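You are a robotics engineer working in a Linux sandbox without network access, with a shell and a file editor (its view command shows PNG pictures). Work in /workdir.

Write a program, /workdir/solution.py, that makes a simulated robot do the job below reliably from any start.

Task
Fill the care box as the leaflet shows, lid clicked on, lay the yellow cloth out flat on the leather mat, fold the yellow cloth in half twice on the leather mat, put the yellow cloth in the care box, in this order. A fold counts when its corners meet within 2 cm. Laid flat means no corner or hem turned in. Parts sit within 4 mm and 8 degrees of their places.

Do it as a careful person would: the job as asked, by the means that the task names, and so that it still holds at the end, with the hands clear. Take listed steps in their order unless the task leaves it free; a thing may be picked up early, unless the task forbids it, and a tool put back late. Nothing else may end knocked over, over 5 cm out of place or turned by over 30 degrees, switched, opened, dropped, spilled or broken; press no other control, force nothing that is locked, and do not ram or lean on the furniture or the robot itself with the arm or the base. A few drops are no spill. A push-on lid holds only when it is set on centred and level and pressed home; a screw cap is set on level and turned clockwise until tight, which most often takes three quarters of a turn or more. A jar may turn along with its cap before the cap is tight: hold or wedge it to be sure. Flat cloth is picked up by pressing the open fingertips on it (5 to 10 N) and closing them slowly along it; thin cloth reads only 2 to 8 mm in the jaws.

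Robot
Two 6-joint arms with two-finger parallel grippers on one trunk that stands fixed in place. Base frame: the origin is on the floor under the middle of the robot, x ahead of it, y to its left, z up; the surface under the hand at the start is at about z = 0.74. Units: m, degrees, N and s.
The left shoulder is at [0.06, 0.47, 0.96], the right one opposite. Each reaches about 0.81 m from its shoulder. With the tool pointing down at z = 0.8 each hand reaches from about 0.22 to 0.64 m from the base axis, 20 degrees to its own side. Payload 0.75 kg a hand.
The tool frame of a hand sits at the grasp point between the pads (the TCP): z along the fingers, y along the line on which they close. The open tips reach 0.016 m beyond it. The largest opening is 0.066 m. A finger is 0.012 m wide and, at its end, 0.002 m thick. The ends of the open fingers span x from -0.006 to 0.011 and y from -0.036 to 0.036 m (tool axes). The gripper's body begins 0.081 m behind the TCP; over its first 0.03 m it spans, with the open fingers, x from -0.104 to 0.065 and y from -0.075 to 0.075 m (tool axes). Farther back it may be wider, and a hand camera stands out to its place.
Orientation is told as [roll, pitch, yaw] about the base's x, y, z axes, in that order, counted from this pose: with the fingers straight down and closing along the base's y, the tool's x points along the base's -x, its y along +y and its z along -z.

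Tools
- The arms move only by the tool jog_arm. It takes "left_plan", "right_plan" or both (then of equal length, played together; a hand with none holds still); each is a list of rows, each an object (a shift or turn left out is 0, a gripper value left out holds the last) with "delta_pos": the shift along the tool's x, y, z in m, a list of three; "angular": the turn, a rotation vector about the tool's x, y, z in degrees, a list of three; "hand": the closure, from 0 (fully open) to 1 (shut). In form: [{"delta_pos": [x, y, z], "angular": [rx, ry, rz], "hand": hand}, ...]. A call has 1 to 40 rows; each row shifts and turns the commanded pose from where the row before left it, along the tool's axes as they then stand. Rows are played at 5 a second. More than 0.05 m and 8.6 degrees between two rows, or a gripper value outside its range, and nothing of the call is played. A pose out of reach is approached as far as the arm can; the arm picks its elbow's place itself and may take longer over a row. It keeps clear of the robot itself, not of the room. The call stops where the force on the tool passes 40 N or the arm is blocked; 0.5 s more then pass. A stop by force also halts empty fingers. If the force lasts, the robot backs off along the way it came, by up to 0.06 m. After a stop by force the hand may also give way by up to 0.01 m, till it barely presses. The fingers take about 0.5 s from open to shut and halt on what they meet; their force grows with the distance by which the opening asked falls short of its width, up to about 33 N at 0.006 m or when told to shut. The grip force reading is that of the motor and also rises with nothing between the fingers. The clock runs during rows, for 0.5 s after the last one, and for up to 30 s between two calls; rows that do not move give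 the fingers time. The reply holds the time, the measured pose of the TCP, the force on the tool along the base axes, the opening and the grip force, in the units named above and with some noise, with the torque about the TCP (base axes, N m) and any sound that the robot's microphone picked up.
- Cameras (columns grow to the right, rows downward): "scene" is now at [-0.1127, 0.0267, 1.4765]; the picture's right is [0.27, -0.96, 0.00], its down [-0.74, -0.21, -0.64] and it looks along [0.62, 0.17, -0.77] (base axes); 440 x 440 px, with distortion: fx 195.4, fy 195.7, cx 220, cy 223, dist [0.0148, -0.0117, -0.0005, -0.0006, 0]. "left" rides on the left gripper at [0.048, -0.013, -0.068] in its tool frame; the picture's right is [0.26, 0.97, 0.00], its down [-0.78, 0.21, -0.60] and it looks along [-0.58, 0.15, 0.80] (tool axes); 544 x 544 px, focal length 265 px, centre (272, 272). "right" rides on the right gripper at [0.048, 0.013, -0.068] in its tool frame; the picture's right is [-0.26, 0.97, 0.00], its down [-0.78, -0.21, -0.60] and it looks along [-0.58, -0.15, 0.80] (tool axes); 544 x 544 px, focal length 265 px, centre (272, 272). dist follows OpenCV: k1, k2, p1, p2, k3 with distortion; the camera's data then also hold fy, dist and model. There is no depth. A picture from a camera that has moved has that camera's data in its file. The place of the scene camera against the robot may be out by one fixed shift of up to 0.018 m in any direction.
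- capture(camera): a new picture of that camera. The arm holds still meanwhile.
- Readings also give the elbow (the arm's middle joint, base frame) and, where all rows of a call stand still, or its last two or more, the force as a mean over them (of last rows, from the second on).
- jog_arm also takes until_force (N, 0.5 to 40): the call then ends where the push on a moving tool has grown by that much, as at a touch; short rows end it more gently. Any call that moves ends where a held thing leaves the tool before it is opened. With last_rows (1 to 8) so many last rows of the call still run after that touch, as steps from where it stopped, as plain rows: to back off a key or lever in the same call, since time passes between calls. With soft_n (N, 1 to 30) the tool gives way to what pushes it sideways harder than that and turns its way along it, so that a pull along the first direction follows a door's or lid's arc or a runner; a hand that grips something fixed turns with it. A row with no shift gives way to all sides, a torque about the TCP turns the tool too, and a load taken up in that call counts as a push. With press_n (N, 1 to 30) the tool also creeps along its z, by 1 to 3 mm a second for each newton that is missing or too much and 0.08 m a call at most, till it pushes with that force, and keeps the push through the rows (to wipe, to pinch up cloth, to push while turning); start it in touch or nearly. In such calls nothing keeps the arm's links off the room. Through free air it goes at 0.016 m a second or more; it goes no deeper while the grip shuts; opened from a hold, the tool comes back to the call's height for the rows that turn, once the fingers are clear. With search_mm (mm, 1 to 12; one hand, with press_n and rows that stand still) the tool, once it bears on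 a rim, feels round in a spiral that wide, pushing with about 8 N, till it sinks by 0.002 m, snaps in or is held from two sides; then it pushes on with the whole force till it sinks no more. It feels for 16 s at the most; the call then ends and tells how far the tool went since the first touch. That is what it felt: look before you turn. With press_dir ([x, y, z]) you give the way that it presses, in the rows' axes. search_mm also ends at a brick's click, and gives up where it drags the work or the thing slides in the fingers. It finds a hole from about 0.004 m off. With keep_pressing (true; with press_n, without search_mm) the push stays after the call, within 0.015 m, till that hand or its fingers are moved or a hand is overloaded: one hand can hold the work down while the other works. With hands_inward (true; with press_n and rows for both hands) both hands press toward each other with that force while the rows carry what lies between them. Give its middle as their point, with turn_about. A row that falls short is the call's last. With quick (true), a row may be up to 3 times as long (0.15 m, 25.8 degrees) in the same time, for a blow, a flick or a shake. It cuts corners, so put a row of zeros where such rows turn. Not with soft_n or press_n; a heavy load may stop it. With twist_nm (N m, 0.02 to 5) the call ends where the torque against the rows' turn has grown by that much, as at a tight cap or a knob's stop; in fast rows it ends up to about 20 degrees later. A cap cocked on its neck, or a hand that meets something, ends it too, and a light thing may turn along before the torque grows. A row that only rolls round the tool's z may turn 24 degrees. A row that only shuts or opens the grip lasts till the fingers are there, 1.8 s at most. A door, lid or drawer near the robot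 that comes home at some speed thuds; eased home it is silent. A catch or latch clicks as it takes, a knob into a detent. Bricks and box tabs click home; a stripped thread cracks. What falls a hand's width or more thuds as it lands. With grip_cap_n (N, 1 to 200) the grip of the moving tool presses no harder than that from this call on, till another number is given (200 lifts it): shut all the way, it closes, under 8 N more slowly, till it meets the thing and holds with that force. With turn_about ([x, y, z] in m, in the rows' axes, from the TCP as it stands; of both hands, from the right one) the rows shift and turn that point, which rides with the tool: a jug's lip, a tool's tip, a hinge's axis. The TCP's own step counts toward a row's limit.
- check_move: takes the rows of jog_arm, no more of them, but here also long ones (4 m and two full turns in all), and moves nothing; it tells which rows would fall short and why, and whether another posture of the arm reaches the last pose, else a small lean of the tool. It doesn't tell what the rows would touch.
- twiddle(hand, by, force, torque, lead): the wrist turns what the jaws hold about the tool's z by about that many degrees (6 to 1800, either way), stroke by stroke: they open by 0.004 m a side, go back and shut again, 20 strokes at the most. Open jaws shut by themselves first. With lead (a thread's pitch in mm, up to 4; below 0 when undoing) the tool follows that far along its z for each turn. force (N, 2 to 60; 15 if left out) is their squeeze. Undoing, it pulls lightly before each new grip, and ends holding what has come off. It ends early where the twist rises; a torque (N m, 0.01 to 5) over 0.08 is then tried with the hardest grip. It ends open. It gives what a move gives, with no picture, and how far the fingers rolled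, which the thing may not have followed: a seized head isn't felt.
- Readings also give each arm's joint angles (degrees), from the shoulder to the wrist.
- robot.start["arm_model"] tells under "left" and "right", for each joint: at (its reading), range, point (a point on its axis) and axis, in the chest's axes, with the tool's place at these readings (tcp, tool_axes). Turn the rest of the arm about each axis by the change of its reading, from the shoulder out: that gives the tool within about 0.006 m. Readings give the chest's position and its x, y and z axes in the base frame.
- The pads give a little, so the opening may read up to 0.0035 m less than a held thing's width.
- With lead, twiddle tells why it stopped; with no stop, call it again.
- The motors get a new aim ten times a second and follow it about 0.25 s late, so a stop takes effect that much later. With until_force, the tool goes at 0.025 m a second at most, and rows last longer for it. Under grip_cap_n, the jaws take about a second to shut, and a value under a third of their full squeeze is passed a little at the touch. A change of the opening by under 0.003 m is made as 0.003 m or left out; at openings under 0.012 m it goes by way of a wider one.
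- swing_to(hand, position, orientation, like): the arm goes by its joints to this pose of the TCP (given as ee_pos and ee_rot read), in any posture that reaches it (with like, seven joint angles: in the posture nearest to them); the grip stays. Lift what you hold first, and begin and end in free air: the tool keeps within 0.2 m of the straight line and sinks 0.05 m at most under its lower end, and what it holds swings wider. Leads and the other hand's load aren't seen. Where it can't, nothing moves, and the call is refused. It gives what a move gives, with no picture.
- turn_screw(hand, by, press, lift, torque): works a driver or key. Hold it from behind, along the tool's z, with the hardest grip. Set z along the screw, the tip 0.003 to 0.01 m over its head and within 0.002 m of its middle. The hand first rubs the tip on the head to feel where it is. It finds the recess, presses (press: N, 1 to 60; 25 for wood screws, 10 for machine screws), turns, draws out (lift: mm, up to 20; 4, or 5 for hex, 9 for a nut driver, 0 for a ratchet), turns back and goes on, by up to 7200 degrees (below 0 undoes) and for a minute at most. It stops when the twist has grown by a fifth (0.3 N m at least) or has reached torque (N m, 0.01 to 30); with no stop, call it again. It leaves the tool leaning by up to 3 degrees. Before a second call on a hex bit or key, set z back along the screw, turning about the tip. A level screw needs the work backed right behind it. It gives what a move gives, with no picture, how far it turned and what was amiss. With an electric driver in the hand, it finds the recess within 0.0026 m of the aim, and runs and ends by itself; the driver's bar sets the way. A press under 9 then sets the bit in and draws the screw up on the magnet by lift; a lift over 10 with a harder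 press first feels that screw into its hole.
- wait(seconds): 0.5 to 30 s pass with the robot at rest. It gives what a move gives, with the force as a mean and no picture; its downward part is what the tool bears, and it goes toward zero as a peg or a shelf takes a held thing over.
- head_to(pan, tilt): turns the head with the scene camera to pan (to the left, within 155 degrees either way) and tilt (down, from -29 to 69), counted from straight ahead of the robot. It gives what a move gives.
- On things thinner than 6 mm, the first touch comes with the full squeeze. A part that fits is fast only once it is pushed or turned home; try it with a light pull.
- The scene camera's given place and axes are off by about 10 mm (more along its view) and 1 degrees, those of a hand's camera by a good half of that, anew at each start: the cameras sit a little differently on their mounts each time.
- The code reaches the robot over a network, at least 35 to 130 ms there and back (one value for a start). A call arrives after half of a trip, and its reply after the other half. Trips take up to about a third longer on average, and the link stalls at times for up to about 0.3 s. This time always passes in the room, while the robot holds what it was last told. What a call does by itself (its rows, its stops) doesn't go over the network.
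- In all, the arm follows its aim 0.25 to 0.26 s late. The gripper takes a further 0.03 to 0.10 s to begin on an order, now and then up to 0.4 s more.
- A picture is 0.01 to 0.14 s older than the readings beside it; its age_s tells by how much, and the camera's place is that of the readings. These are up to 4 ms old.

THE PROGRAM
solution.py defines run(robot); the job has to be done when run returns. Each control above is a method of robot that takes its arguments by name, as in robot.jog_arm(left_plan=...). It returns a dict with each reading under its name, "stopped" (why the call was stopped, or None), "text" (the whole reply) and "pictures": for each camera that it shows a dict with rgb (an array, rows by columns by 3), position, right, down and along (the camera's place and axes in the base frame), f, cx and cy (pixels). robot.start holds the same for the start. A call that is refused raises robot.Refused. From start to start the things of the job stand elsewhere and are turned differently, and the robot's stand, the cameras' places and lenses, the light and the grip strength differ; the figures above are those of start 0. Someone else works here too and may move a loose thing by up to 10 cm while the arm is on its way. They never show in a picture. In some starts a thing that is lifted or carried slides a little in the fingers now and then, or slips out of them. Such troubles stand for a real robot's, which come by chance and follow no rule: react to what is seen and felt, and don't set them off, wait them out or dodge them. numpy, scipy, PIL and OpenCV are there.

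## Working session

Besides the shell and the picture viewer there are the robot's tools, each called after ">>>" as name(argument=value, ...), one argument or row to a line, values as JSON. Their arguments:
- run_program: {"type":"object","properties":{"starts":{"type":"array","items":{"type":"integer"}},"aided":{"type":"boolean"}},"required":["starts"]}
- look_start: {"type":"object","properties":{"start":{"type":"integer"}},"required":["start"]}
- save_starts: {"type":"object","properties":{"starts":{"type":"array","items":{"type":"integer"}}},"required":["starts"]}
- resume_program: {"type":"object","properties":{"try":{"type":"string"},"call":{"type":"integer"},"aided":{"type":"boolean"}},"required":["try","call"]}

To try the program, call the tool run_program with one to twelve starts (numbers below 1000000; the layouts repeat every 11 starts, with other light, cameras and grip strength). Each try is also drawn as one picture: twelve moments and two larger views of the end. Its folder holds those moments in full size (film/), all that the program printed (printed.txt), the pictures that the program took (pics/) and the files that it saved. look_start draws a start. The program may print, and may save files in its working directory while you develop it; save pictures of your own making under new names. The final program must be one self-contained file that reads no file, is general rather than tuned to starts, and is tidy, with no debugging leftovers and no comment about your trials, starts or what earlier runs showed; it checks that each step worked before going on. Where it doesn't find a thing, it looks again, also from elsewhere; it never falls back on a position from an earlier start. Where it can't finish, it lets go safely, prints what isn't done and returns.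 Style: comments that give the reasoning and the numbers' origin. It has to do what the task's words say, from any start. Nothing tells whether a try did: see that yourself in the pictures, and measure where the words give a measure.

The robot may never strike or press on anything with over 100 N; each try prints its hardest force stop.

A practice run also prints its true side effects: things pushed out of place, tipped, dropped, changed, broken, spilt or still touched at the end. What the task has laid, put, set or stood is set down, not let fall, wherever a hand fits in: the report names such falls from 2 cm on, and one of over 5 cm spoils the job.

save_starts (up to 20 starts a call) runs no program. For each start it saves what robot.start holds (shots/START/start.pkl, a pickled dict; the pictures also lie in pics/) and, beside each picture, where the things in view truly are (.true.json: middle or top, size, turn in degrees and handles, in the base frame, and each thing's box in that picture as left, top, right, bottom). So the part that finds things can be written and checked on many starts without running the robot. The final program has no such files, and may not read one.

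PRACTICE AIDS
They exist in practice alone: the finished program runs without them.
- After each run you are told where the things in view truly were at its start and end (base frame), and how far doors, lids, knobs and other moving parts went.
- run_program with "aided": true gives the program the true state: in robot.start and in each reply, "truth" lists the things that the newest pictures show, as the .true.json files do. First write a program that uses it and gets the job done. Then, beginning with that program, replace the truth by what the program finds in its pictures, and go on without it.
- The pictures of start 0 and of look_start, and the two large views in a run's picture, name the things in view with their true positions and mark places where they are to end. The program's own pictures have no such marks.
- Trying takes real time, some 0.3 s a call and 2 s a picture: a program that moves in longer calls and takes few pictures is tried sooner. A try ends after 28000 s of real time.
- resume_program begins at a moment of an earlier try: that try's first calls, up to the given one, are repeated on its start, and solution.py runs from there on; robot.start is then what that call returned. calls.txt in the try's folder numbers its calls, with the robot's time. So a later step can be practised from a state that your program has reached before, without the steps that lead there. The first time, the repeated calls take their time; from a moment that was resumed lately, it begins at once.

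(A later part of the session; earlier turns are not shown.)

View /workdir/dev/m.png

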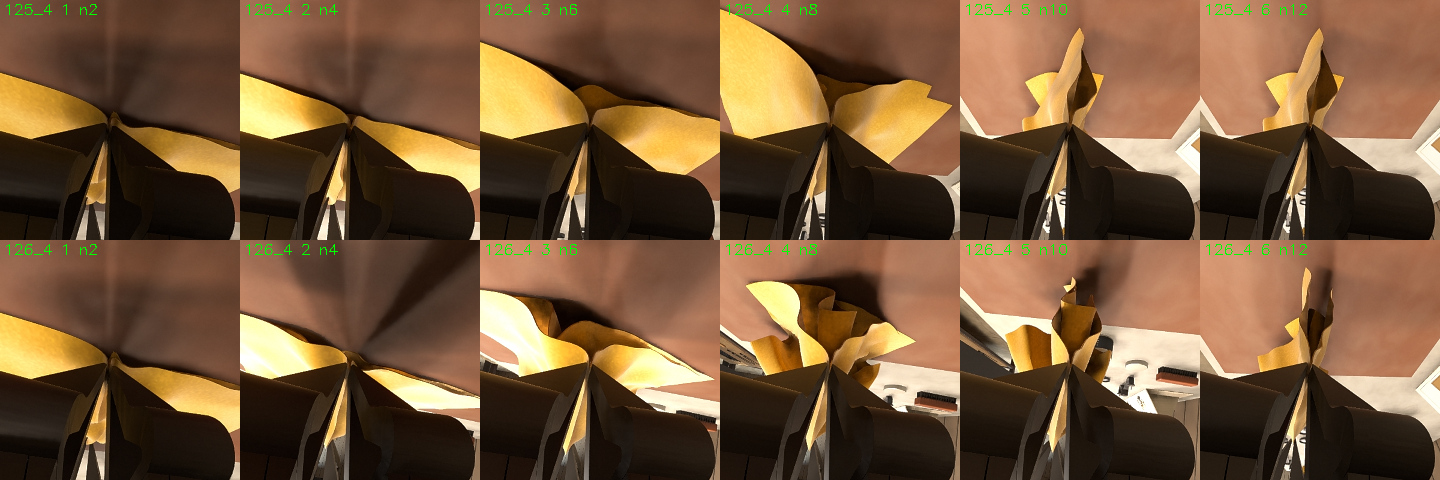

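```bash
cd /workdir; wc -l src/*.py; cat src/i_cloth.py
```

```text
   105 src/a_geometry.py
   299 src/b_motion.py
   257 src/c_vision.py
    85 src/d_things.py
   197 src/d_tparts.py
   107 src/e_survey.py
   151 src/f_eyes.py
   100 src/g_cloth_vision.py
   385 src/h_kit.py
   434 src/i_cloth.py
    26 src/z_run.py
  2146 total
# ----------------------------------------------------------------------------
# Handling the cloth
# ----------------------------------------------------------------------------
PRESS_REACH = 0.575      # a hand that presses needs some bend left in its arm
GATHER = 0.044           # the least opening that raises a pleat: narrower, the cloth stays flat
INSIDE = 0.011           # from a hem to the fingers' middle
SLACK = 0.004
TWIST = 0.0035
SQUEEZE = 15             # well over the friction of the pressed fingertips


class Cloth:
    """Lays the cloth out, folds it twice and puts it into the box."""

    def __init__(self, body, eyes):
        self.body, self.eyes = body, eyes
        self.z = eyes.mat[2] + 0.001
        # The cloth's place: on the mat's near right part, where both hands reach its sides.
        self.middle = at_height(eyes.mat, self.z) - [0.025, 0.01, 0]

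    # -- single moves ------------------------------------------------------------
    def carried(self, hand, point, yaw):
        """The most upright pose with the fingertips at a point."""
        return at_tips(point, self.body.arms[hand].leaning(np.asarray(point), yaw))

    def touching(self, hand, point, yaw, least=0.0, level=True):
        """The pose with the fingertips' lowest edge on a point."""
        axes = self.body.arms[hand].leaning(point, yaw, level, least, PRESS_REACH)
        pos, axes = at_tips(point, axes)
        return pos + 0.0045 * np.clip(axes[2, 0] / 0.15, -1, 1) * axes[:, 0], axes

    def come_down(self, hand, pose, opening, within=0.001):
        body = self.body
        if body.travel(hand, *raised(pose, 0.03), opening=opening) or body.move(hand, raised(pose, 0.012), step=0.02):
            raise Miss("the hand's way was blocked")
        body.settle(hand, within=within, tries=3)
        if body.move(hand, raised(pose, 0.001), step=0.01):
            raise Miss("the fingers met something hard")

    def holds(self, hand):
        return 0.0007 < self.body.width(hand) < 0.025

    def pinch(self, hand, pose, opening=GATHER, shift=np.zeros(3), squeeze=SQUEEZE, force=7):
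        """Presses the open fingertips on the cloth and closes them slowly, while the hand shifts."""
        body = self.body
        self.come_down(hand, pose, opening)
        body.press(hand, force, [{}] * 5)
        note("   pinch", hand, (1000 * (body.pose(hand)[0] - pose[0])).round(1), round(attitude_parts(pose[1])[1]))
        pos, axes = body.aim[hand]
        rows = body.rows(hand, [(pos + t * shift, axes) for t in np.linspace(0, 1, 8)[1:]])
        for row, width in zip(rows, np.linspace(opening, 0, 8)[1:]):
            row["hand"] = 1 - width / MAX_OPEN
        # A pleat that settles reads as a slip, and ends the call before the fingers are shut.
        if body.press(hand, force, rows + [{}], grip_cap_n=squeeze) or body.width(hand) > 0.006:
            body.press(hand, 7, [{"hand": 1.0}, {}, {}], grip_cap_n=200)
        note("   width", body.width(hand))
        return self.holds(hand)

    def plough(self, edge, inward, thick, opening=0.05):
        """Grips all layers at an edge; a pinch from above takes only the top one.

        One finger stands still on the cloth and pins its layers.  The other, lower by
        the cloth's thickness, comes along the mat and ploughs the edge up against it.
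        """
        yaw = wrap(bearing(inward) + 90, 180)
        pos, axes = self.touching("left", at_height(edge, self.z + thick / 2) + (opening / 2 - 0.005) * inward, yaw)
        turned = rot(thick / opening * np.cross(inward, UP)) @ axes
        return self.pinch("left", (pos + TIP * (axes - turned)[:, 2], turned), opening, 0.6 * opening * inward, 200)

    def rub(self, hand, force, *way, step=0.006):
        """Presses on where the hand stands, and goes on pressing through some poses."""
        body, poses = self.body, []
        body.press(hand, force + 3, [{}] * 4)   # the joints' friction may pass for a lighter touch
        for pose in way:
            poses += body.line(hand, poses[-1] if poses else body.aim[hand], pose, step, turn=6)
        body.press(hand, force, body.rows(hand, poses))

    def carry(self, *way, step=0.02):
        """Moves the hands that hold the cloth through {hand: pose} way points."""
        body, hands = self.body, list(way[0])
        if len(hands) == 2:
            stopped = body.move_both(*way, step=step)
        else:
            stopped = body.move(hands[0], *(goal[hands[0]] for goal in way), step=step)
        if stopped or not all(self.holds(hand) for hand in hands):
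            raise Miss("the cloth slipped")

    def let_go(self, hands, opening, back, rise=0.05):
        """Opens the fingers slowly, draws them out along their length, and rises upright."""
        body, plans = self.body, {}
        body.set_opening(hands, opening, 3)
        for hand in hands:
            start = pos, axes = body.aim[hand]
            out = pos - back * axes[:, 2], axes
            above = self.carried(hand, out[0] + axes @ PAD + rise * UP, attitude_parts(axes)[0])
            plans[hand] = body.rows(hand, body.line(hand, start, out, 0.01) + body.line(hand, out, above, 0.02))
        body.play(plans)
        body.set_opening(hands, MAX_OPEN, grip_cap_n=200)

    def unhand(self, hand, outward):
        """Lets go of a hem that stands up between leaning fingers.

        The lower finger backs away level, so that the hem slides down its face and is not dragged.
        """
        body = self.body
        pos, axes = body.aim[hand]
        apart = axes[:, 1] * np.sign(axes[:, 1] @ outward)
        body.set_opening([hand], 0.012)         # opening reads as a slip, and would end the next call
        widths = np.linspace(0.012, 0.06, 6)
        rows = body.rows(hand, [(pos + w / 2 * (apart - 2 * apart[2] * UP), axes) for w in widths])
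        for row, width in zip(rows, widths):
            row["hand"] = 1 - width / MAX_OPEN
        if body.play({hand: rows + [{}]}):
            body.set_opening([hand], widths[-1], 2)
        body.shift(hand, 0.05 * UP, step=0.015)
        body.set_opening([hand], MAX_OPEN, grip_cap_n=200)

    def wipe(self, edge, outward):
        """Brushes a hem that still stands over and down; the fingers stay clear of the flat layers."""
        body, axes = self.body, attitude(bearing(-outward))
        edge = at_height(edge, self.z + 0.007)
        self.come_down("left", at_tips(edge - 0.065 * outward, axes), 0.045, within=0.002)
        body.move("left", at_tips(edge - 0.005 * outward, axes), at_tips(edge + 0.01 * outward + 0.02 * UP, axes), step=0.01)
        body.shift("left", 0.03 * UP)
        body.set_opening(["left"], MAX_OPEN)

    def slide(self, start, end, yaw, turn=0.0):
        """Shifts and turns the folded cloth under the open fingertips: its layers cling to each other."""
        self.come_down("left", at_tips(start + 0.002 * UP, attitude(yaw)), MAX_OPEN, within=0.002)
        self.rub("left", 3, *(at_tips(start + t * (end - start) + 0.003 * UP, attitude(yaw + t * turn)) for t in (0.5, 1)))
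        self.body.shift("left", 0.04 * UP, step=0.015)

    # -- looking -----------------------------------------------------------------
    def rough_look(self, *free_hands):
        self.body.park(*free_hands)
        return Sheet([self.eyes.shoot("scene")], Area((0.22, -0.45), (0.72, 0.68), 0.003), self.z + 0.005)

    def look(self, target, distance, height=0.0):
        """The outline from two sides, so that the fingers hide none of it."""
        self.body.park("right")
        views = [self.eyes.look("left", target - [0.1 * distance, 0, 0], 1.14 * distance, -105, tilt=12),
                 self.eyes.look("left", target, distance, 0, tilt=-4)]
        return Sheet([view for view in views if view], Area.around(target, 0.6 * distance, 0.001), self.z + height)

    def close_look(self, hand, place):
        """The corner at a place, seen from above by the hand that is to pinch it; failing that, any tip there."""
        found = []
        for turn in (0, -45, 45):
            view = self.eyes.look(hand, place, 0.22, self.body.arms[hand].outward(place) + turn)
            found += seen_corners(view, Area.around(place, 0.12, 0.0007), self.z) if view else []
            found = sorted((corner for corner in found if norm(corner.tip - place) < (0.05 if corner.square else 0.03)),
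                           key=lambda corner: (not corner.square, norm(corner.tip - place)))
            if found and found[0].square:
                break
        if not found:
            raise Miss("a corner of the cloth was lost from sight")
        return found[0]

    def corners(self, target):
        """The square corners that lie low, anticlockwise.  A raised fold may look like one, so heights are triangulated."""
        hand, seen, tips = "right" if target[1] < self.middle[1] - 0.16 else "left", [], []
        for turn in (-75, 0, 75):
            view = self.eyes.look(hand, target, 0.32, self.body.arms[hand].outward(target) + turn)
            seen += [(corner, view) for corner in (seen_corners(view, Area.around(target, 0.27, 0.001), self.z) if view else [])]
        for first, _ in seen:
            same = [(corner, view) for corner, view in seen if norm(corner.tip - first.tip) < 0.02]
            if len({id(view) for corner, view in same if corner.square}) > 1:
                tip = meeting_point([(view.pos, corner.tip) for corner, view in same])
                if tip[2] < self.z + 0.009 and all(norm(tip - other) > 0.03 for other in tips):
                    tips.append(at_height(tip, self.z))
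        note("   tips", [(1000 * tip[:2]).round().tolist() for tip in tips])
        return sorted(tips, key=lambda tip: bearing(tip - target))

    # -- laying out --------------------------------------------------------------
    def take(self, hand, place):
        """Pinches a corner by the hem that is to be the cloth's side.  Returns the hand's yaw against that hem."""
        body, arm = self.body, self.body.arms[hand]
        for deeper in (0.0, 0.004, 0.008):
            corner = self.close_look(hand, place)
            hems, place = corner.hems[::-1] if hand == "left" else corner.hems, corner.tip
            note("   take", hand, (1000 * corner.tip[:2]).round().tolist(), corner.square, [round(bearing(h)) for h in hems])
            for along, across in (hems, hems[::-1]):            # by the other hem only if the arm has to
                point = place + (GATHER / 2 + 0.007 + deeper) * along + (INSIDE + 0.003 + deeper) * across
                yaw = bearing(along) + 90 * arm.sign            # this way round, the camera ends on the outside
                pose = self.touching(hand, point, yaw + 180 * (abs(wrap(yaw - arm.outward(point))) > 140))
                yaw, tilt, _ = attitude_parts(pose[1])
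                if tilt < 45 and arm.reaches(*pose):
                    if self.pinch(hand, pose):
                        return wrap(yaw - bearing(hems[0]))
                    body.shift(hand, 0.03 * UP, step=0.015)
                    body.set_opening([hand], MAX_OPEN, grip_cap_n=200)
                    break
        raise Miss("a corner of the cloth was not gripped")

    def bring(self, hand, *way):
        """Carries the cloth through (point, yaw) way points."""
        self.carry(*({hand: self.carried(hand, point, yaw)} for point, yaw in way))

    def extreme(self, way, free_hand):
        """The point of the cloth that lies farthest in some direction."""
        outline = self.rough_look(free_hand).outline
        return outline[(outline @ heading(way)).argmax()]

    def take_pair(self, left, right):
        """Takes two neighbouring corners as they lie."""
        body = self.body
        body.park("right")
        yaws = {"left": self.take("left", left)}
        apart = at_height(left - right, 0)
        if norm(apart) < 0.25:                  # the slack of the hem lets it go out of the other hand's way
            tips, axes = body.fingertips("left"), body.aim["left"][1]
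            self.carry({"left": at_tips(tips + 0.03 * UP, axes)},
                       {"left": at_tips(tips + 0.05 * UP + [0, 0.25 - norm(apart), 0], axes)})
        return {"right": self.take("right", right), **yaws}

    def find_pair(self, tip):
        """Gets hold of two neighbouring corners, however the cloth lies.

        Hung from any point, its lowest point is a corner; hung from a corner, it is the opposite
        one.  Hung between these two, the cloth is a triangle whose apex is a neighbour of both.
        """
        body, line = self.body, self.middle + [-0.05, 0.15, 0]
        if norm((tip - body.arms["left"].shoulder)[:2]) > 0.7:
            body.park("left")
            self.take("right", tip)
            self.bring("right", (body.fingertips("right") + 0.04 * UP, attitude_parts(body.aim["right"][1])[0]),
                       (line + [-0.04, -0.32, 0.03], 0))
            self.let_go(["right"], 0.03, 0.0)
            tip = self.extreme(90, "right")
        body.park("right")
        for _ in range(3):
            self.take("left", tip)
            # It comes down on an arc about its lower end, and so stays as taut as it hung.
            arc = [line + [0, 0.42 * np.sin(t) - 0.41, 0.35 * np.cos(t) + 0.03] for t in np.linspace(0, np.pi / 2, 7)]
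            self.bring("left", (body.fingertips("left") + 0.2 * UP, attitude_parts(body.aim["left"][1])[0]),
                       *((point, -45) for point in [line + [0, -0.32, 0.44], *arc, line + 0.03 * UP]))
            tip = self.extreme(-90, "right")
            note("   line", round(norm(tip - line), 3))
            if norm(tip - line) > 0.31:         # the diagonal is 0.42, of which the pinch takes 0.05
                break
            self.let_go(["left"], 0.03, 0.0)
        else:
            raise Miss("no corner of the cloth was found")
        yaws = {"right": self.take("right", tip)}
        held = {hand: body.fingertips(hand) for hand in HANDS}
        turned = {"left": -45, "right": yaws["right"] + 45}
        self.carry(*({hand: self.carried(hand, [x, held[hand][1] - aside, self.z + height], turned[hand]) for hand in HANDS}
                     for x, aside, height in ((0.36, 0, 0.08), (0.3, 0.07, 0.26), (0.28, 0.07, 0.21), (0.42, 0.07, 0.14),
                                              (0.5, 0.07, 0.06), (0.52, 0.07, 0.025))))
        self.let_go(["left"], 0.03, 0.0)
        return {"left": self.take("left", self.extreme(180, "left")), **yaws}

    def spread(self, yaws):
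        """Lifts the cloth by two neighbouring corners and lays it on the mat, towards the robot."""
        body = self.body
        note("   yaws", yaws)
        apart = CLOTH_SIDE - 2 * (INSIDE + 0.002) - SLACK
        edge = self.middle - [CLOTH_SIDE / 2, 0, 0]

        def both(ahead, height, aside=0.0, narrower=0.0):
            return {hand: self.carried(hand, edge + [ahead, aside + side * (apart - narrower) / 2, height], yaws[hand])
                    for hand, side in zip(HANDS, (1, -1))}

        aside = min(np.mean([body.fingertips(hand)[1] for hand in HANDS]) - edge[1], 0)
        self.carry({hand: raised(body.aim[hand], 0.05) for hand in HANDS},
                   both(0.065, 0.26, 0.8 * aside, 0.03), both(0.105, 0.36, 0.45 * aside, 0.01), both(0.245, 0.31), step=0.025)
        self.carry(both(0.29, 0.275), both(0.17, 0.19), both(0.05, 0.1), both(-0.018, 0.055), both(-0.04, 0.02))
        body.set_opening(HANDS, 0.03, 2)
        body.move_both(both(-0.046, 0.03), both(-0.04, 0.08), step=0.015)
        body.set_opening(HANDS, MAX_OPEN, grip_cap_n=200)

    def draw_back(self):
        """Draws the cloth to its place by the middle of its far hem."""
        end = self.middle + [CLOTH_SIDE / 2 - 0.028, 0, 0]
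        for _ in range(3):
            sheet = self.look(self.middle - [0.02, 0, 0], 0.42)
            start = sheet.edge((sheet.corners[1] + sheet.corners[2]) / 2, sheet.ahead) - 0.028 * sheet.ahead
            if norm(start - end) < 0.018 or sheet.share < 0.65:
                break
            self.come_down("left", self.touching("left", start, 0), MAX_OPEN, within=0.002)
            self.rub("left", 4, raised(self.touching("left", end, 0), 0.001))
            self.body.shift("left", 0.03 * UP, step=0.015)
        return sheet

    def is_flat(self, sheet):
        return sheet.is_rectangle(CLOTH_SIDE, CLOTH_SIDE, 0.024) and sheet.angles.max() < 124 and sheet.share > 0.93

    def lay_out(self, heaped, rounds=10):
        """Works on the cloth, from whatever state, till it lies flat at its place."""
        direct, tried = 0, []
        for _ in range(rounds):
            try:
                sheet = self.rough_look()
                tips = self.corners(sheet.centre)
                note("rough", sheet.centre, round(sheet.share, 2))
                # A folded cloth's outline has corners that are none of its own; a heap's or a spread one's has not.
                pairs = [(left, right) for left, right in zip(tips, tips[1:] + tips[:1])
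                         if (0.15 if heaped else 0.26) < norm(right - left) < 0.32 and -120 < bearing(right - left) < -10]
                if pairs and direct < 2 and (heaped or sheet.share > 0.85):
                    direct += 1
                    yaws = self.take_pair(*min(pairs, key=lambda pair: pair[0][0] + pair[1][0]))
                else:
                    fresh = [tip for tip in tips + list(sheet.corners) if all(norm(tip - other) > 0.02 for other in tried)]
                    tried.append(max(fresh[:len(tips)] or fresh or sheet.corners, key=lambda tip: tip[0] + tip[1]))
                    direct = 0
                    yaws = self.find_pair(tried[-1])
                heaped, tried = False, []
                self.spread(yaws)
                sheet = self.draw_back()
                tell("flat", sheet)
                if self.is_flat(sheet) and abs(sheet.yaw) < 9:
                    return sheet
            except Miss as miss:
                self.recover(miss)
        raise Trouble("the cloth does not lie flat")

    def recover(self, miss):
        """Lowers what the hands still hold of the cloth, and lets go."""
        print(f"{miss}; trying again")
        body, plans = self.body, {}
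        for hand in HANDS:
            if self.holds(hand):
                low = self.carried(hand, at_height(body.fingertips(hand), self.z + 0.03), attitude_parts(body.aim[hand][1])[0])
                plans[hand] = body.rows(hand, body.line(hand, body.aim[hand], low, 0.02))
        if plans:
            body.play(plans)
        body.back_off(*HANDS)

    # -- folding -----------------------------------------------------------------
    def side_grips(self, sheet):
        """The middles of the left and right sides, and the way from the right one to the left one."""
        corners = sheet.corners
        middles = {"right": (corners[0] + corners[1]) / 2, "left": (corners[2] + corners[3]) / 2}
        left = unit(middles["left"] - middles["right"])
        return sheet.edge(middles["left"], left), sheet.edge(middles["right"], -left), left

    def drape(self, left, back=0.11, end=0.08, first=38, last=45):
        """Lifts the cloth by its middle line, and lays the two hanging halves down together.

        The hands come down on a shallow slope towards the robot, so the halves trail
        behind them and are drawn equally taut.
        """
        body, near = self.body, np.cross(UP, left)
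        held = {hand: (body.fingertips(hand), body.pose(hand)[1]) for hand in HANDS}

        def both(nearer, height, lean):
            turn = rot(np.radians(lean) * np.cross(UP, near))
            return {hand: (tips + nearer * near + height * UP - TIP * turn @ axes[:, 2], turn @ axes)
                    for hand, (tips, axes) in held.items()}

        self.carry(both(0, 0.165, 8), step=0.015)
        self.carry(both(-back, 0.16, first), *(both((back + end) * t - back, 0.15 - 0.134 * t, first + (last - first) * t)
                                              for t in np.linspace(0, 1, 6)), step=0.012)
        self.let_go(HANDS, 0.02, 0.025)

    def fold_once(self, sheet):
        left_side, right_side, left = self.side_grips(sheet)
        ahead = np.cross(left, UP)
        if not (self.pinch("left", self.touching("left", left_side - INSIDE * left - TWIST * ahead, bearing(-left)))
                and self.pinch("right", self.touching("right", right_side + INSIDE * left + TWIST * ahead, bearing(left), 24))):
            raise Miss("the cloth's sides were not gripped")
        self.drape(left)
        sheet = self.look(self.middle, 0.34, 0.001)
        tell("once", sheet)
        if not sheet.is_rectangle(0.48 * CLOTH_SIDE, CLOTH_SIDE, 0.022):
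            raise Miss("the first fold is uneven")
        return sheet

    def fold_twice(self, sheet):
        """Takes both layers at the right end and lays them on the left end.

        A pinch from above takes the upper layer only.  So one finger stands still on
        the cloth, and the other, a little lower, ploughs both hems up from the mat.
        That leaves a pucker, which does no harm if it is far from the four corners.
        """
        body, left, ahead = self.body, sheet.left, sheet.ahead
        if not self.plough(sheet.edge(sheet.corners[1] - 0.07 * ahead, -left), left, 0.0035):
            raise Miss("the cloth's end was not gripped")
        probe("shut")
        start, axes = body.fingertips("left"), body.pose("left")[1]
        goal = sheet.edge(sheet.corners[2] - 0.062 * ahead, left) - 0.04 * left + 0.016 * UP

        def on_arc(t, lean):
            tips = start + (goal - start) * (1 - np.cos(np.pi * t)) / 2 + 0.09 * np.sin(np.pi * t) * UP
            turned = rot(-np.radians(lean) * ahead) @ axes
            return {"left": (tips - TIP * turned[:, 2], turned)}

        # The lean in mid-air tips the loose corners over to the proper side.
        self.carry(*(on_arc(t, np.interp(t, [0, 0.45, 0.6], [0, 45, 0])) for t in np.linspace(0.05, 1, 20)), step=0.015)
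        body.settle("left", within=0.002, tries=2)
        probe("landed")
        self.carry(on_arc(1, 49))
        self.unhand("left", left)
        probe("free")
        self.wipe(sheet.corners[2] - 0.035 * ahead, left)
        sheet = self.look(sheet.centre + 0.07 * left, 0.28, 0.004)
        tell("twice", sheet)
        if not sheet.is_rectangle(0.49 * CLOTH_SIDE, 0.49 * CLOTH_SIDE, 0.018):
            raise Miss("the second fold is uneven")
        return sheet

    def fold(self):
        for attempt in range(6):
            try:
                return self.fold_twice(self.fold_once(self.lay_out(heaped=attempt == 0)))
            except Miss as miss:
                self.recover(miss)
        raise Trouble("the cloth is not folded")

    # -- into the box ------------------------------------------------------------
    def stow(self, sheet):
        """Drags the cloth into the tray by its first fold: held at any other edge, its layers shift."""
        tray = placed(self.eyes.find_box(), [*TRAY, BOX_FLOOR - BOX_HEIGHT])
        place = np.array([tray[0], self.middle[1] + 0.03, sheet.centre[2]])
        self.slide(sheet.centre, place, sheet.yaw, -95 - sheet.yaw)
        sheet = self.look(place, 0.28, 0.004)
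        tell("turned", sheet)
        edge = sheet.edge(sheet.centre, sheet.left)
        if not self.plough(edge, -sheet.left, 0.006, 0.035):
            raise Miss("the folded cloth was not gripped")
        probe("shut")
        way = [[tray[0], edge[1] + 0.02, self.z + 0.042], tray + [0, -0.09, 0.04], tray + [0, -0.02, 0.035], tray + [0, 0.045, 0.017]]
        for point in way:
            self.carry({"left": at_tips(point, attitude(0))}, step=0.015)
            probe("in")
        self.let_go(["left"], 0.03, 0.0)
        for _ in range(3):
            sheet = self.look(tray, 0.28, tray[2] - self.z + 0.005)
            tell("stowed", sheet)
            gap = at_height(tray - sheet.centre, 0)
            if norm(gap) < 0.012:
                break
            start = sheet.centre + 0.03 * unit(gap)
            self.slide(start, start + gap, -90)
```

```bash
cd /workdir; cat src/b_motion.py; cat src/z_run.py
```

```text
# ----------------------------------------------------------------------------
# Arms
# ----------------------------------------------------------------------------
CLEAR_Z = 0.86       # the TCP, and a part that it holds, pass over all that lies about
PARKED = {"left": np.array([0.33, 0.47, 1.08]), "right": np.array([0.33, -0.42, 1.08])}


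class Arm:
    """Closed-form model of one arm, and its true pose against the read one.

    The link sizes are those of robot.start["arm_model"].  The true joint angles
    differ from the read ones by an offset each, and the fingers sit a little off
    the TCP; `offsets` holds these nine numbers, which are fitted to pictures.
    """

    UPPER, UPPER_SKEW = np.hypot(0.06, 0.3), np.degrees(np.arctan2(0.06, 0.3))
    FORE, HAND = 0.3, 0.2
    REACH = 0.588        # shoulder to wrist; straight is 0.606, where the arm is limp

    def __init__(self, side, start):
        self.side = side
        self.sign = -1.0 if side == "left" else 1.0      # the arms mirror each other
        self.shoulder = np.add(start["arm_model"][side]["point"][1], start["chest position"]).round(3)
        self.offsets = np.zeros(9)

    def forward(self, q):
        base = about_z(self.sign * q[0])
        fore = base @ about_y(q[1] + q[2])
        axes = fore @ about_z(self.sign * q[3]) @ about_y(q[4]) @ about_z(self.sign * q[5])
        elbow = self.shoulder + self.UPPER * (base @ about_y(q[1] + self.UPPER_SKEW))[:, 2]
        return elbow + self.FORE * fore[:, 2] + self.HAND * axes[:, 2], axes

    def stretch(self, pos, axes):
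        """Distance from the shoulder to the wrist."""
        return norm(pos - self.HAND * axes[:, 2] - self.shoulder)

    def inverse(self, pos, axes):
        """Joint angles with the elbow up and the forearm rolled by less than a quarter turn."""
        wrist = pos - self.HAND * axes[:, 2] - self.shoulder
        a, b = self.UPPER, self.FORE
        bend = np.arccos(np.clip((wrist @ wrist - a * a - b * b) / (2 * a * b), -1, 1))
        upper = np.degrees(np.arctan2(np.hypot(wrist[0], wrist[1]), wrist[2])
                           - np.arctan2(b * np.sin(bend), a + b * np.cos(bend)))
        bend = np.degrees(bend)
        m = (about_z(bearing(wrist)) @ about_y(upper + bend)).T @ axes
        roll = wrap(bearing(m[:, 2]), 180)
        m = about_z(-roll) @ m
        return np.array([self.sign * bearing(wrist), upper - self.UPPER_SKEW, bend + self.UPPER_SKEW,
                         self.sign * roll, bearing([m[2, 2], m[0, 2]]), self.sign * bearing([m[1, 1], m[1, 0]])])

    def shifted(self, pos, axes, by):
        """The pose after each joint has turned `by` further."""
        q = self.inverse(pos, axes)
        (p0, a0), (p1, a1) = self.forward(q), self.forward(q + by)
        return pos + p1 - p0, a1 @ a0.T @ axes

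    def true_pose(self, pos, axes):
        pos, axes = self.shifted(pos, axes, self.offsets[:6])
        return pos + axes @ self.offsets[6:], axes

    def read_pose(self, pos, axes):
        return self.shifted(pos - axes @ self.offsets[6:], axes, -self.offsets[:6])

    def outward(self, pos):
        """Bearing of a place from the shoulder."""
        return bearing(np.asarray(pos)[:2] - self.shoulder[:2])

    def reaches(self, pos, axes):
        """Within reach, with some degrees to spare.  The wrist may be straight only in the arm's plane."""
        q = self.inverse(pos, axes)
        return (0.2 < self.stretch(pos, axes) <= self.REACH and q[1] < 69 and q[4] < 120 and abs(q[5]) < 168
                and abs(q[3]) < (70 if q[4] > 15 else 3))

    def leaning(self, tip, yaw, level=False, least=0.0, reach=REACH):
        """The most upright tool axes that bring the fingertips to `tip`.

        With `level` the hand leans about its closing line only, so that both
        fingertips are equally high.
        """
        toward = self.outward(tip)
        if level:
            toward = yaw if abs(wrap(yaw - toward)) <= 90 else yaw + 180
        for tilt in np.arange(least, 70, 1.0):
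            axes = attitude(yaw, tilt, toward)
            pos = tip - TIP * axes[:, 2]
            if self.stretch(pos, axes) <= reach and self.inverse(pos, axes)[1] < 67:
                break
        return axes


class Body:
    """Moves the hands between true poses.

    jog_arm takes steps from the commanded pose, so that pose is tracked here.
    Each joint's command leads the way it goes by its friction (`lead`, -1 to 1),
    and carries a `trim` for what the readings show to be left over.
    """

    def __init__(self, robot):
        self.robot = robot
        self.state, self.heard, self.short = robot.start, "", False
        self.arms = {h: Arm(h, robot.start) for h in HANDS}
        self.command, self.aim, self.trim, self.lead, self.angles, self.pressed_at = {}, {}, {}, {}, {}, {}
        for hand in HANDS:
            self.resync(hand)

    def reading(self, hand):
        turn = Rotation.from_euler("xyz", self.state[hand + "_ee_rot"], degrees=True)
        return np.array(self.state[hand + "_ee_pos"]), turn.as_matrix() @ FINGERS_DOWN

    def pose(self, hand):
        return self.arms[hand].true_pose(*self.reading(hand))

    def fingertips(self, hand):
        pos, axes = self.pose(hand)
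        return pos + TIP * axes[:, 2]

    def width(self, hand):
        return self.state[hand + "_width"]

    def resync(self, hand):
        """After a stop the command stands where the tool does."""
        self.command[hand] = self.reading(hand)
        self.aim[hand] = self.pose(hand)
        self.angles[hand] = self.arms[hand].inverse(*self.reading(hand))
        self.trim[hand], self.lead[hand], self.pressed_at[hand] = np.zeros(6), np.zeros(6), np.inf

    def line(self, hand, start, goal, step, turn=7.0, count=None):
        """Poses along a straight line; the roll goes the way the wrist can turn."""
        arm, ends = self.arms[hand], []
        for pos, axes in (start, goal):
            yaw, tilt, toward = attitude_parts(axes)
            out = arm.outward(pos - arm.HAND * axes[:, 2])
            ends.append(np.r_[pos, out + wrap(yaw - out), tilt * heading(toward)[:2]])
        gap = ends[1] - ends[0]
        count = count or int(np.ceil(max(norm(gap[:3]) / step, norm(gap[3:]) / turn, 1)))
        points = [ends[0] + gap * k / count for k in range(1, count + 1)]
        return [(v[:3], attitude(v[3], norm(v[4:]), bearing(v[4:]))) for v in points]

    def rows(self, hand, poses):
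        """jog_arm rows for true poses; advances the tracked command."""
        arm, trim, rows = self.arms[hand], self.trim[hand], []
        for pos, axes in poses:
            self.aim[hand] = (pos, axes)
            pos, axes = arm.read_pose(pos, axes)
            angles = arm.inverse(pos, axes) + trim
            self.lead[hand] = np.clip(self.lead[hand] + wrap(angles - self.angles[hand]) / 0.2, -1, 1)
            self.angles[hand] = angles
            # The shoulder's friction and sag grow with the load, so with the reach.
            out = norm((pos - arm.shoulder)[:2])
            friction = np.array([0.08, 0.1 + 1.1 * out, 0.2, 0.15, 0.15, 0.05])
            sag = np.array([0, max(2.4 * out - 0.55, 0), 0, 0, 0, 0])
            pos, axes = arm.shifted(pos, axes, trim + self.lead[hand] * friction - sag)
            beyond = arm.stretch(pos, axes) - 0.600      # a command out of reach would be lost
            if beyond > 0:
                pos = pos - beyond * unit(pos - arm.HAND * axes[:, 2] - arm.shoulder)
            last_pos, last_axes = self.command[hand]
            shift, turn = last_axes.T @ (pos - last_pos), rot_vec(last_axes.T @ axes)
            shift *= min(1.0, 0.049 / max(norm(shift), 1e-9))         # a row's limits
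            turn *= min(1.0, np.radians(8.4) / max(norm(turn), 1e-9))
            self.command[hand] = (last_pos + last_axes @ shift, last_axes @ rot(turn))
            rows.append({"delta_pos": shift.tolist(), "angular": np.degrees(turn).tolist()})
        return rows

    def play(self, plans, **options):
        """Plays rows for one or both hands.  Returns whether they ended early."""
        count = max(len(rows) for rows in plans.values())
        for first in range(0, count, 40):
            size = min(40, count - first)
            call = {h + "_plan": (rows[first:first + size] + [{}] * size)[:size] for h, rows in plans.items()}
            self.state = self.robot.jog_arm(**call, **options)
            self.heard += self.state.get("heard") or ""
            if self.state["stopped"]:
                break
        # A row that falls short ends the call for both hands, and only the distance left over tells of it.
        # The height is not known while a press has moved the command.
        self.short = any(norm((self.command[hand][0] - self.reading(hand)[0])
                              * [1, 1, "press_n" not in options and self.pressed_at[hand] == np.inf]) > 0.04 for hand in plans)
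        if self.short and not self.state["stopped"] and "until_force" not in options: note("SHORT", [(h, (1000 * self.pose(h)[0]).round().tolist(), (1000 * self.aim[h][0]).round().tolist()) for h in plans])
        for hand in plans:
            height = self.pose(hand)[0][2]
            sunk = (height - self.aim[hand][0][2]) * UP
            if self.state["stopped"] or self.short:
                self.resync(hand)
            elif "press_n" in options or height > self.pressed_at[hand] + 0.005:
                # A press moves the command down by itself; how far past the contact shows once the hand has risen.
                self.command[hand] = self.command[hand][0] + sunk, self.command[hand][1]
                self.pressed_at[hand] = np.inf
                if "press_n" in options:
                    self.aim[hand], self.pressed_at[hand] = raised(self.aim[hand], sunk[2]), height
                    self.angles[hand] = self.arms[hand].inverse(*self.arms[hand].read_pose(*self.aim[hand])) + self.trim[hand]
        return self.state["stopped"] or self.short

    def move(self, hand, *way, step=0.04, opening=None, **options):
        """Moves one hand through (position, axes) way points."""
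        poses = []
        for pos, axes in way:
            start = poses[-1] if poses else self.aim[hand]
            poses += self.line(hand, start, (np.asarray(pos, float), axes), step)
        rows = self.rows(hand, poses)
        if opening is not None:
            rows[0]["hand"] = 1 - opening / MAX_OPEN
        return self.play({hand: rows}, **options)

    def shift(self, hand, by, **options):
        pos, axes = self.aim[hand]
        return self.move(hand, (pos + by, axes), **options)

    def move_both(self, *way, step=0.03, **options):
        """Moves both hands in step through {hand: (position, axes)} way points."""
        poses, last = {h: [] for h in HANDS}, dict(self.aim)
        for goal in way:
            goal = {h: (np.asarray(goal[h][0], float), goal[h][1]) for h in HANDS}
            count = max(len(self.line(h, last[h], goal[h], step)) for h in HANDS)
            for hand in HANDS:
                poses[hand] += self.line(hand, last[hand], goal[hand], step, count=count)
            last = goal
        return self.play({h: self.rows(h, poses[h]) for h in HANDS}, **options)

    def settle(self, *hands, within=0.0015, tries=4):
        """Trims the command until the hands are read at their aims."""
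        for _ in range(tries):
            plans = {}
            for hand in hands:
                arm, (pos, axes), (now, now_axes) = self.arms[hand], self.aim[hand], self.pose(hand)
                if norm(pos - now) > within or norm(rot_vec(axes @ now_axes.T)) > 7 * within:
                    miss = wrap(arm.inverse(pos, axes) - arm.inverse(now, now_axes))
                    self.trim[hand] = np.clip(self.trim[hand] + 0.8 * miss, -4, 4)
                    plans[hand] = self.rows(hand, [self.aim[hand]])
            if not plans:
                return
            self.play(plans)

    def set_opening(self, hands, opening, rows=1, **options):
        plans = {}
        for hand in hands:
            widths = np.linspace(self.width(hand), opening, rows + 1)[1:]
            plans[hand] = [{"hand": float(np.clip(1 - w / MAX_OPEN, 0, 1))} for w in widths]
        return self.play(plans, **options)

    def shut(self, hand, force):
        """Closes the fingers and returns the width of what they meet."""
        self.play({hand: [{"hand": 1.0}]}, grip_cap_n=force)
        self.play({hand: [{}]})
        return self.width(hand)

    def press(self, hand, force, rows, **options):
        """Plays rows while the hand presses straight down."""
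        down = self.reading(hand)[1].T @ -UP
        return self.play({hand: rows}, press_n=force, press_dir=down.tolist(), **options)

    def lower(self, hand, pose, above=0.004, within=0.001):
        """Comes down to a pose, squaring up the hand a little above it."""
        stopped = self.move(hand, raised(pose, above), step=0.02)
        self.settle(hand, within=within)
        return stopped or self.move(hand, pose, step=0.006)

    def back_off(self, *hands):
        """Lets go without flinging anything, and rises clear."""
        for hand in hands:
            self.set_opening([hand], min(self.width(hand) + 0.014, MAX_OPEN))
        apart = at_height(self.aim["left"][0] - self.aim["right"][0], 0)
        if norm(apart) < 0.25:                  # side by side, they would block each other's way up
            self.move_both({hand: (self.aim[hand][0] - 0.06 * self.arms[hand].sign * unit(apart) + 0.02 * UP, self.aim[hand][1])
                            for hand in HANDS})
        for hand in hands:
            if self.aim[hand][0][2] < CLEAR_Z - 0.01:
                self.move(hand, (at_height(self.aim[hand][0], CLEAR_Z), self.aim[hand][1]), step=0.02)
        self.set_opening(hands, MAX_OPEN, grip_cap_n=200)

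    def travel(self, hand, pos, axes, **options):
        """Goes to a pose by way of a height that clears everything on the table."""
        (now, now_axes), way = self.aim[hand], []
        if norm((pos - now)[:2]) > 0.03 or norm(rot_vec(now_axes.T @ axes)) > 0.3:
            if now[2] < CLEAR_Z - 0.01:
                way.append((at_height(now, CLEAR_Z), now_axes))
            if pos[2] < CLEAR_Z - 0.01:
                way.append((at_height(pos, CLEAR_Z), axes))
        return self.move(hand, *way, (pos, axes), **options)

    def park(self, *hands):
        """Takes the hands out of the scene camera's view of the table."""
        for attempt in range(3):
            plans = {}
            for hand in hands or HANDS:
                (now, axes), goal = self.aim[hand], (PARKED[hand], attitude(0))
                if norm(now - goal[0]) > 0.03:
                    above = at_height(now, max(now[2], CLEAR_Z + 0.04)), axes
                    if attempt:                 # it is stuck at the edge of its room: first back to the middle of it
                        out = self.arms[hand].outward(now)
                        inside = np.clip(norm((now - self.arms[hand].shoulder)[:2]), 0.35, 0.5) * heading(out)
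                        inside = at_height(self.arms[hand].shoulder + inside, above[0][2])
                        above = np.maximum(inside, [0.3, -1, 0]), attitude(out)
                    plans[hand] = self.rows(hand, self.line(hand, self.aim[hand], above, 0.04)
                                            + self.line(hand, above, goal, 0.045))
            if not plans or not self.play(plans):
                return


# ----------------------------------------------------------------------------
# The job
# ----------------------------------------------------------------------------
def run(robot):
    body = Body(robot)
    eyes = Eyes(body)
    steps_left = ["tin", "lid", "brush", "folding the cloth", "the cloth into the box"]
    cloth = None
    try:
        eyes.survey()
        kit = Kit(body, eyes)
        for part in (TIN, LID, BRUSH):
            kit.fill(part)
            steps_left.pop(0)
        cloth = Cloth(body, eyes)
        sheet = cloth.fold()
        steps_left.pop(0)
        cloth.stow(sheet)
        print("The job is done.")
    except (Trouble, Miss, robot.Refused) as trouble:
        print(f"Stopped: {trouble}.  Not done: {', '.join(steps_left)}.")
        if cloth:
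            cloth.recover(trouble)
        else:
            body.back_off(*HANDS)
    body.park()
```

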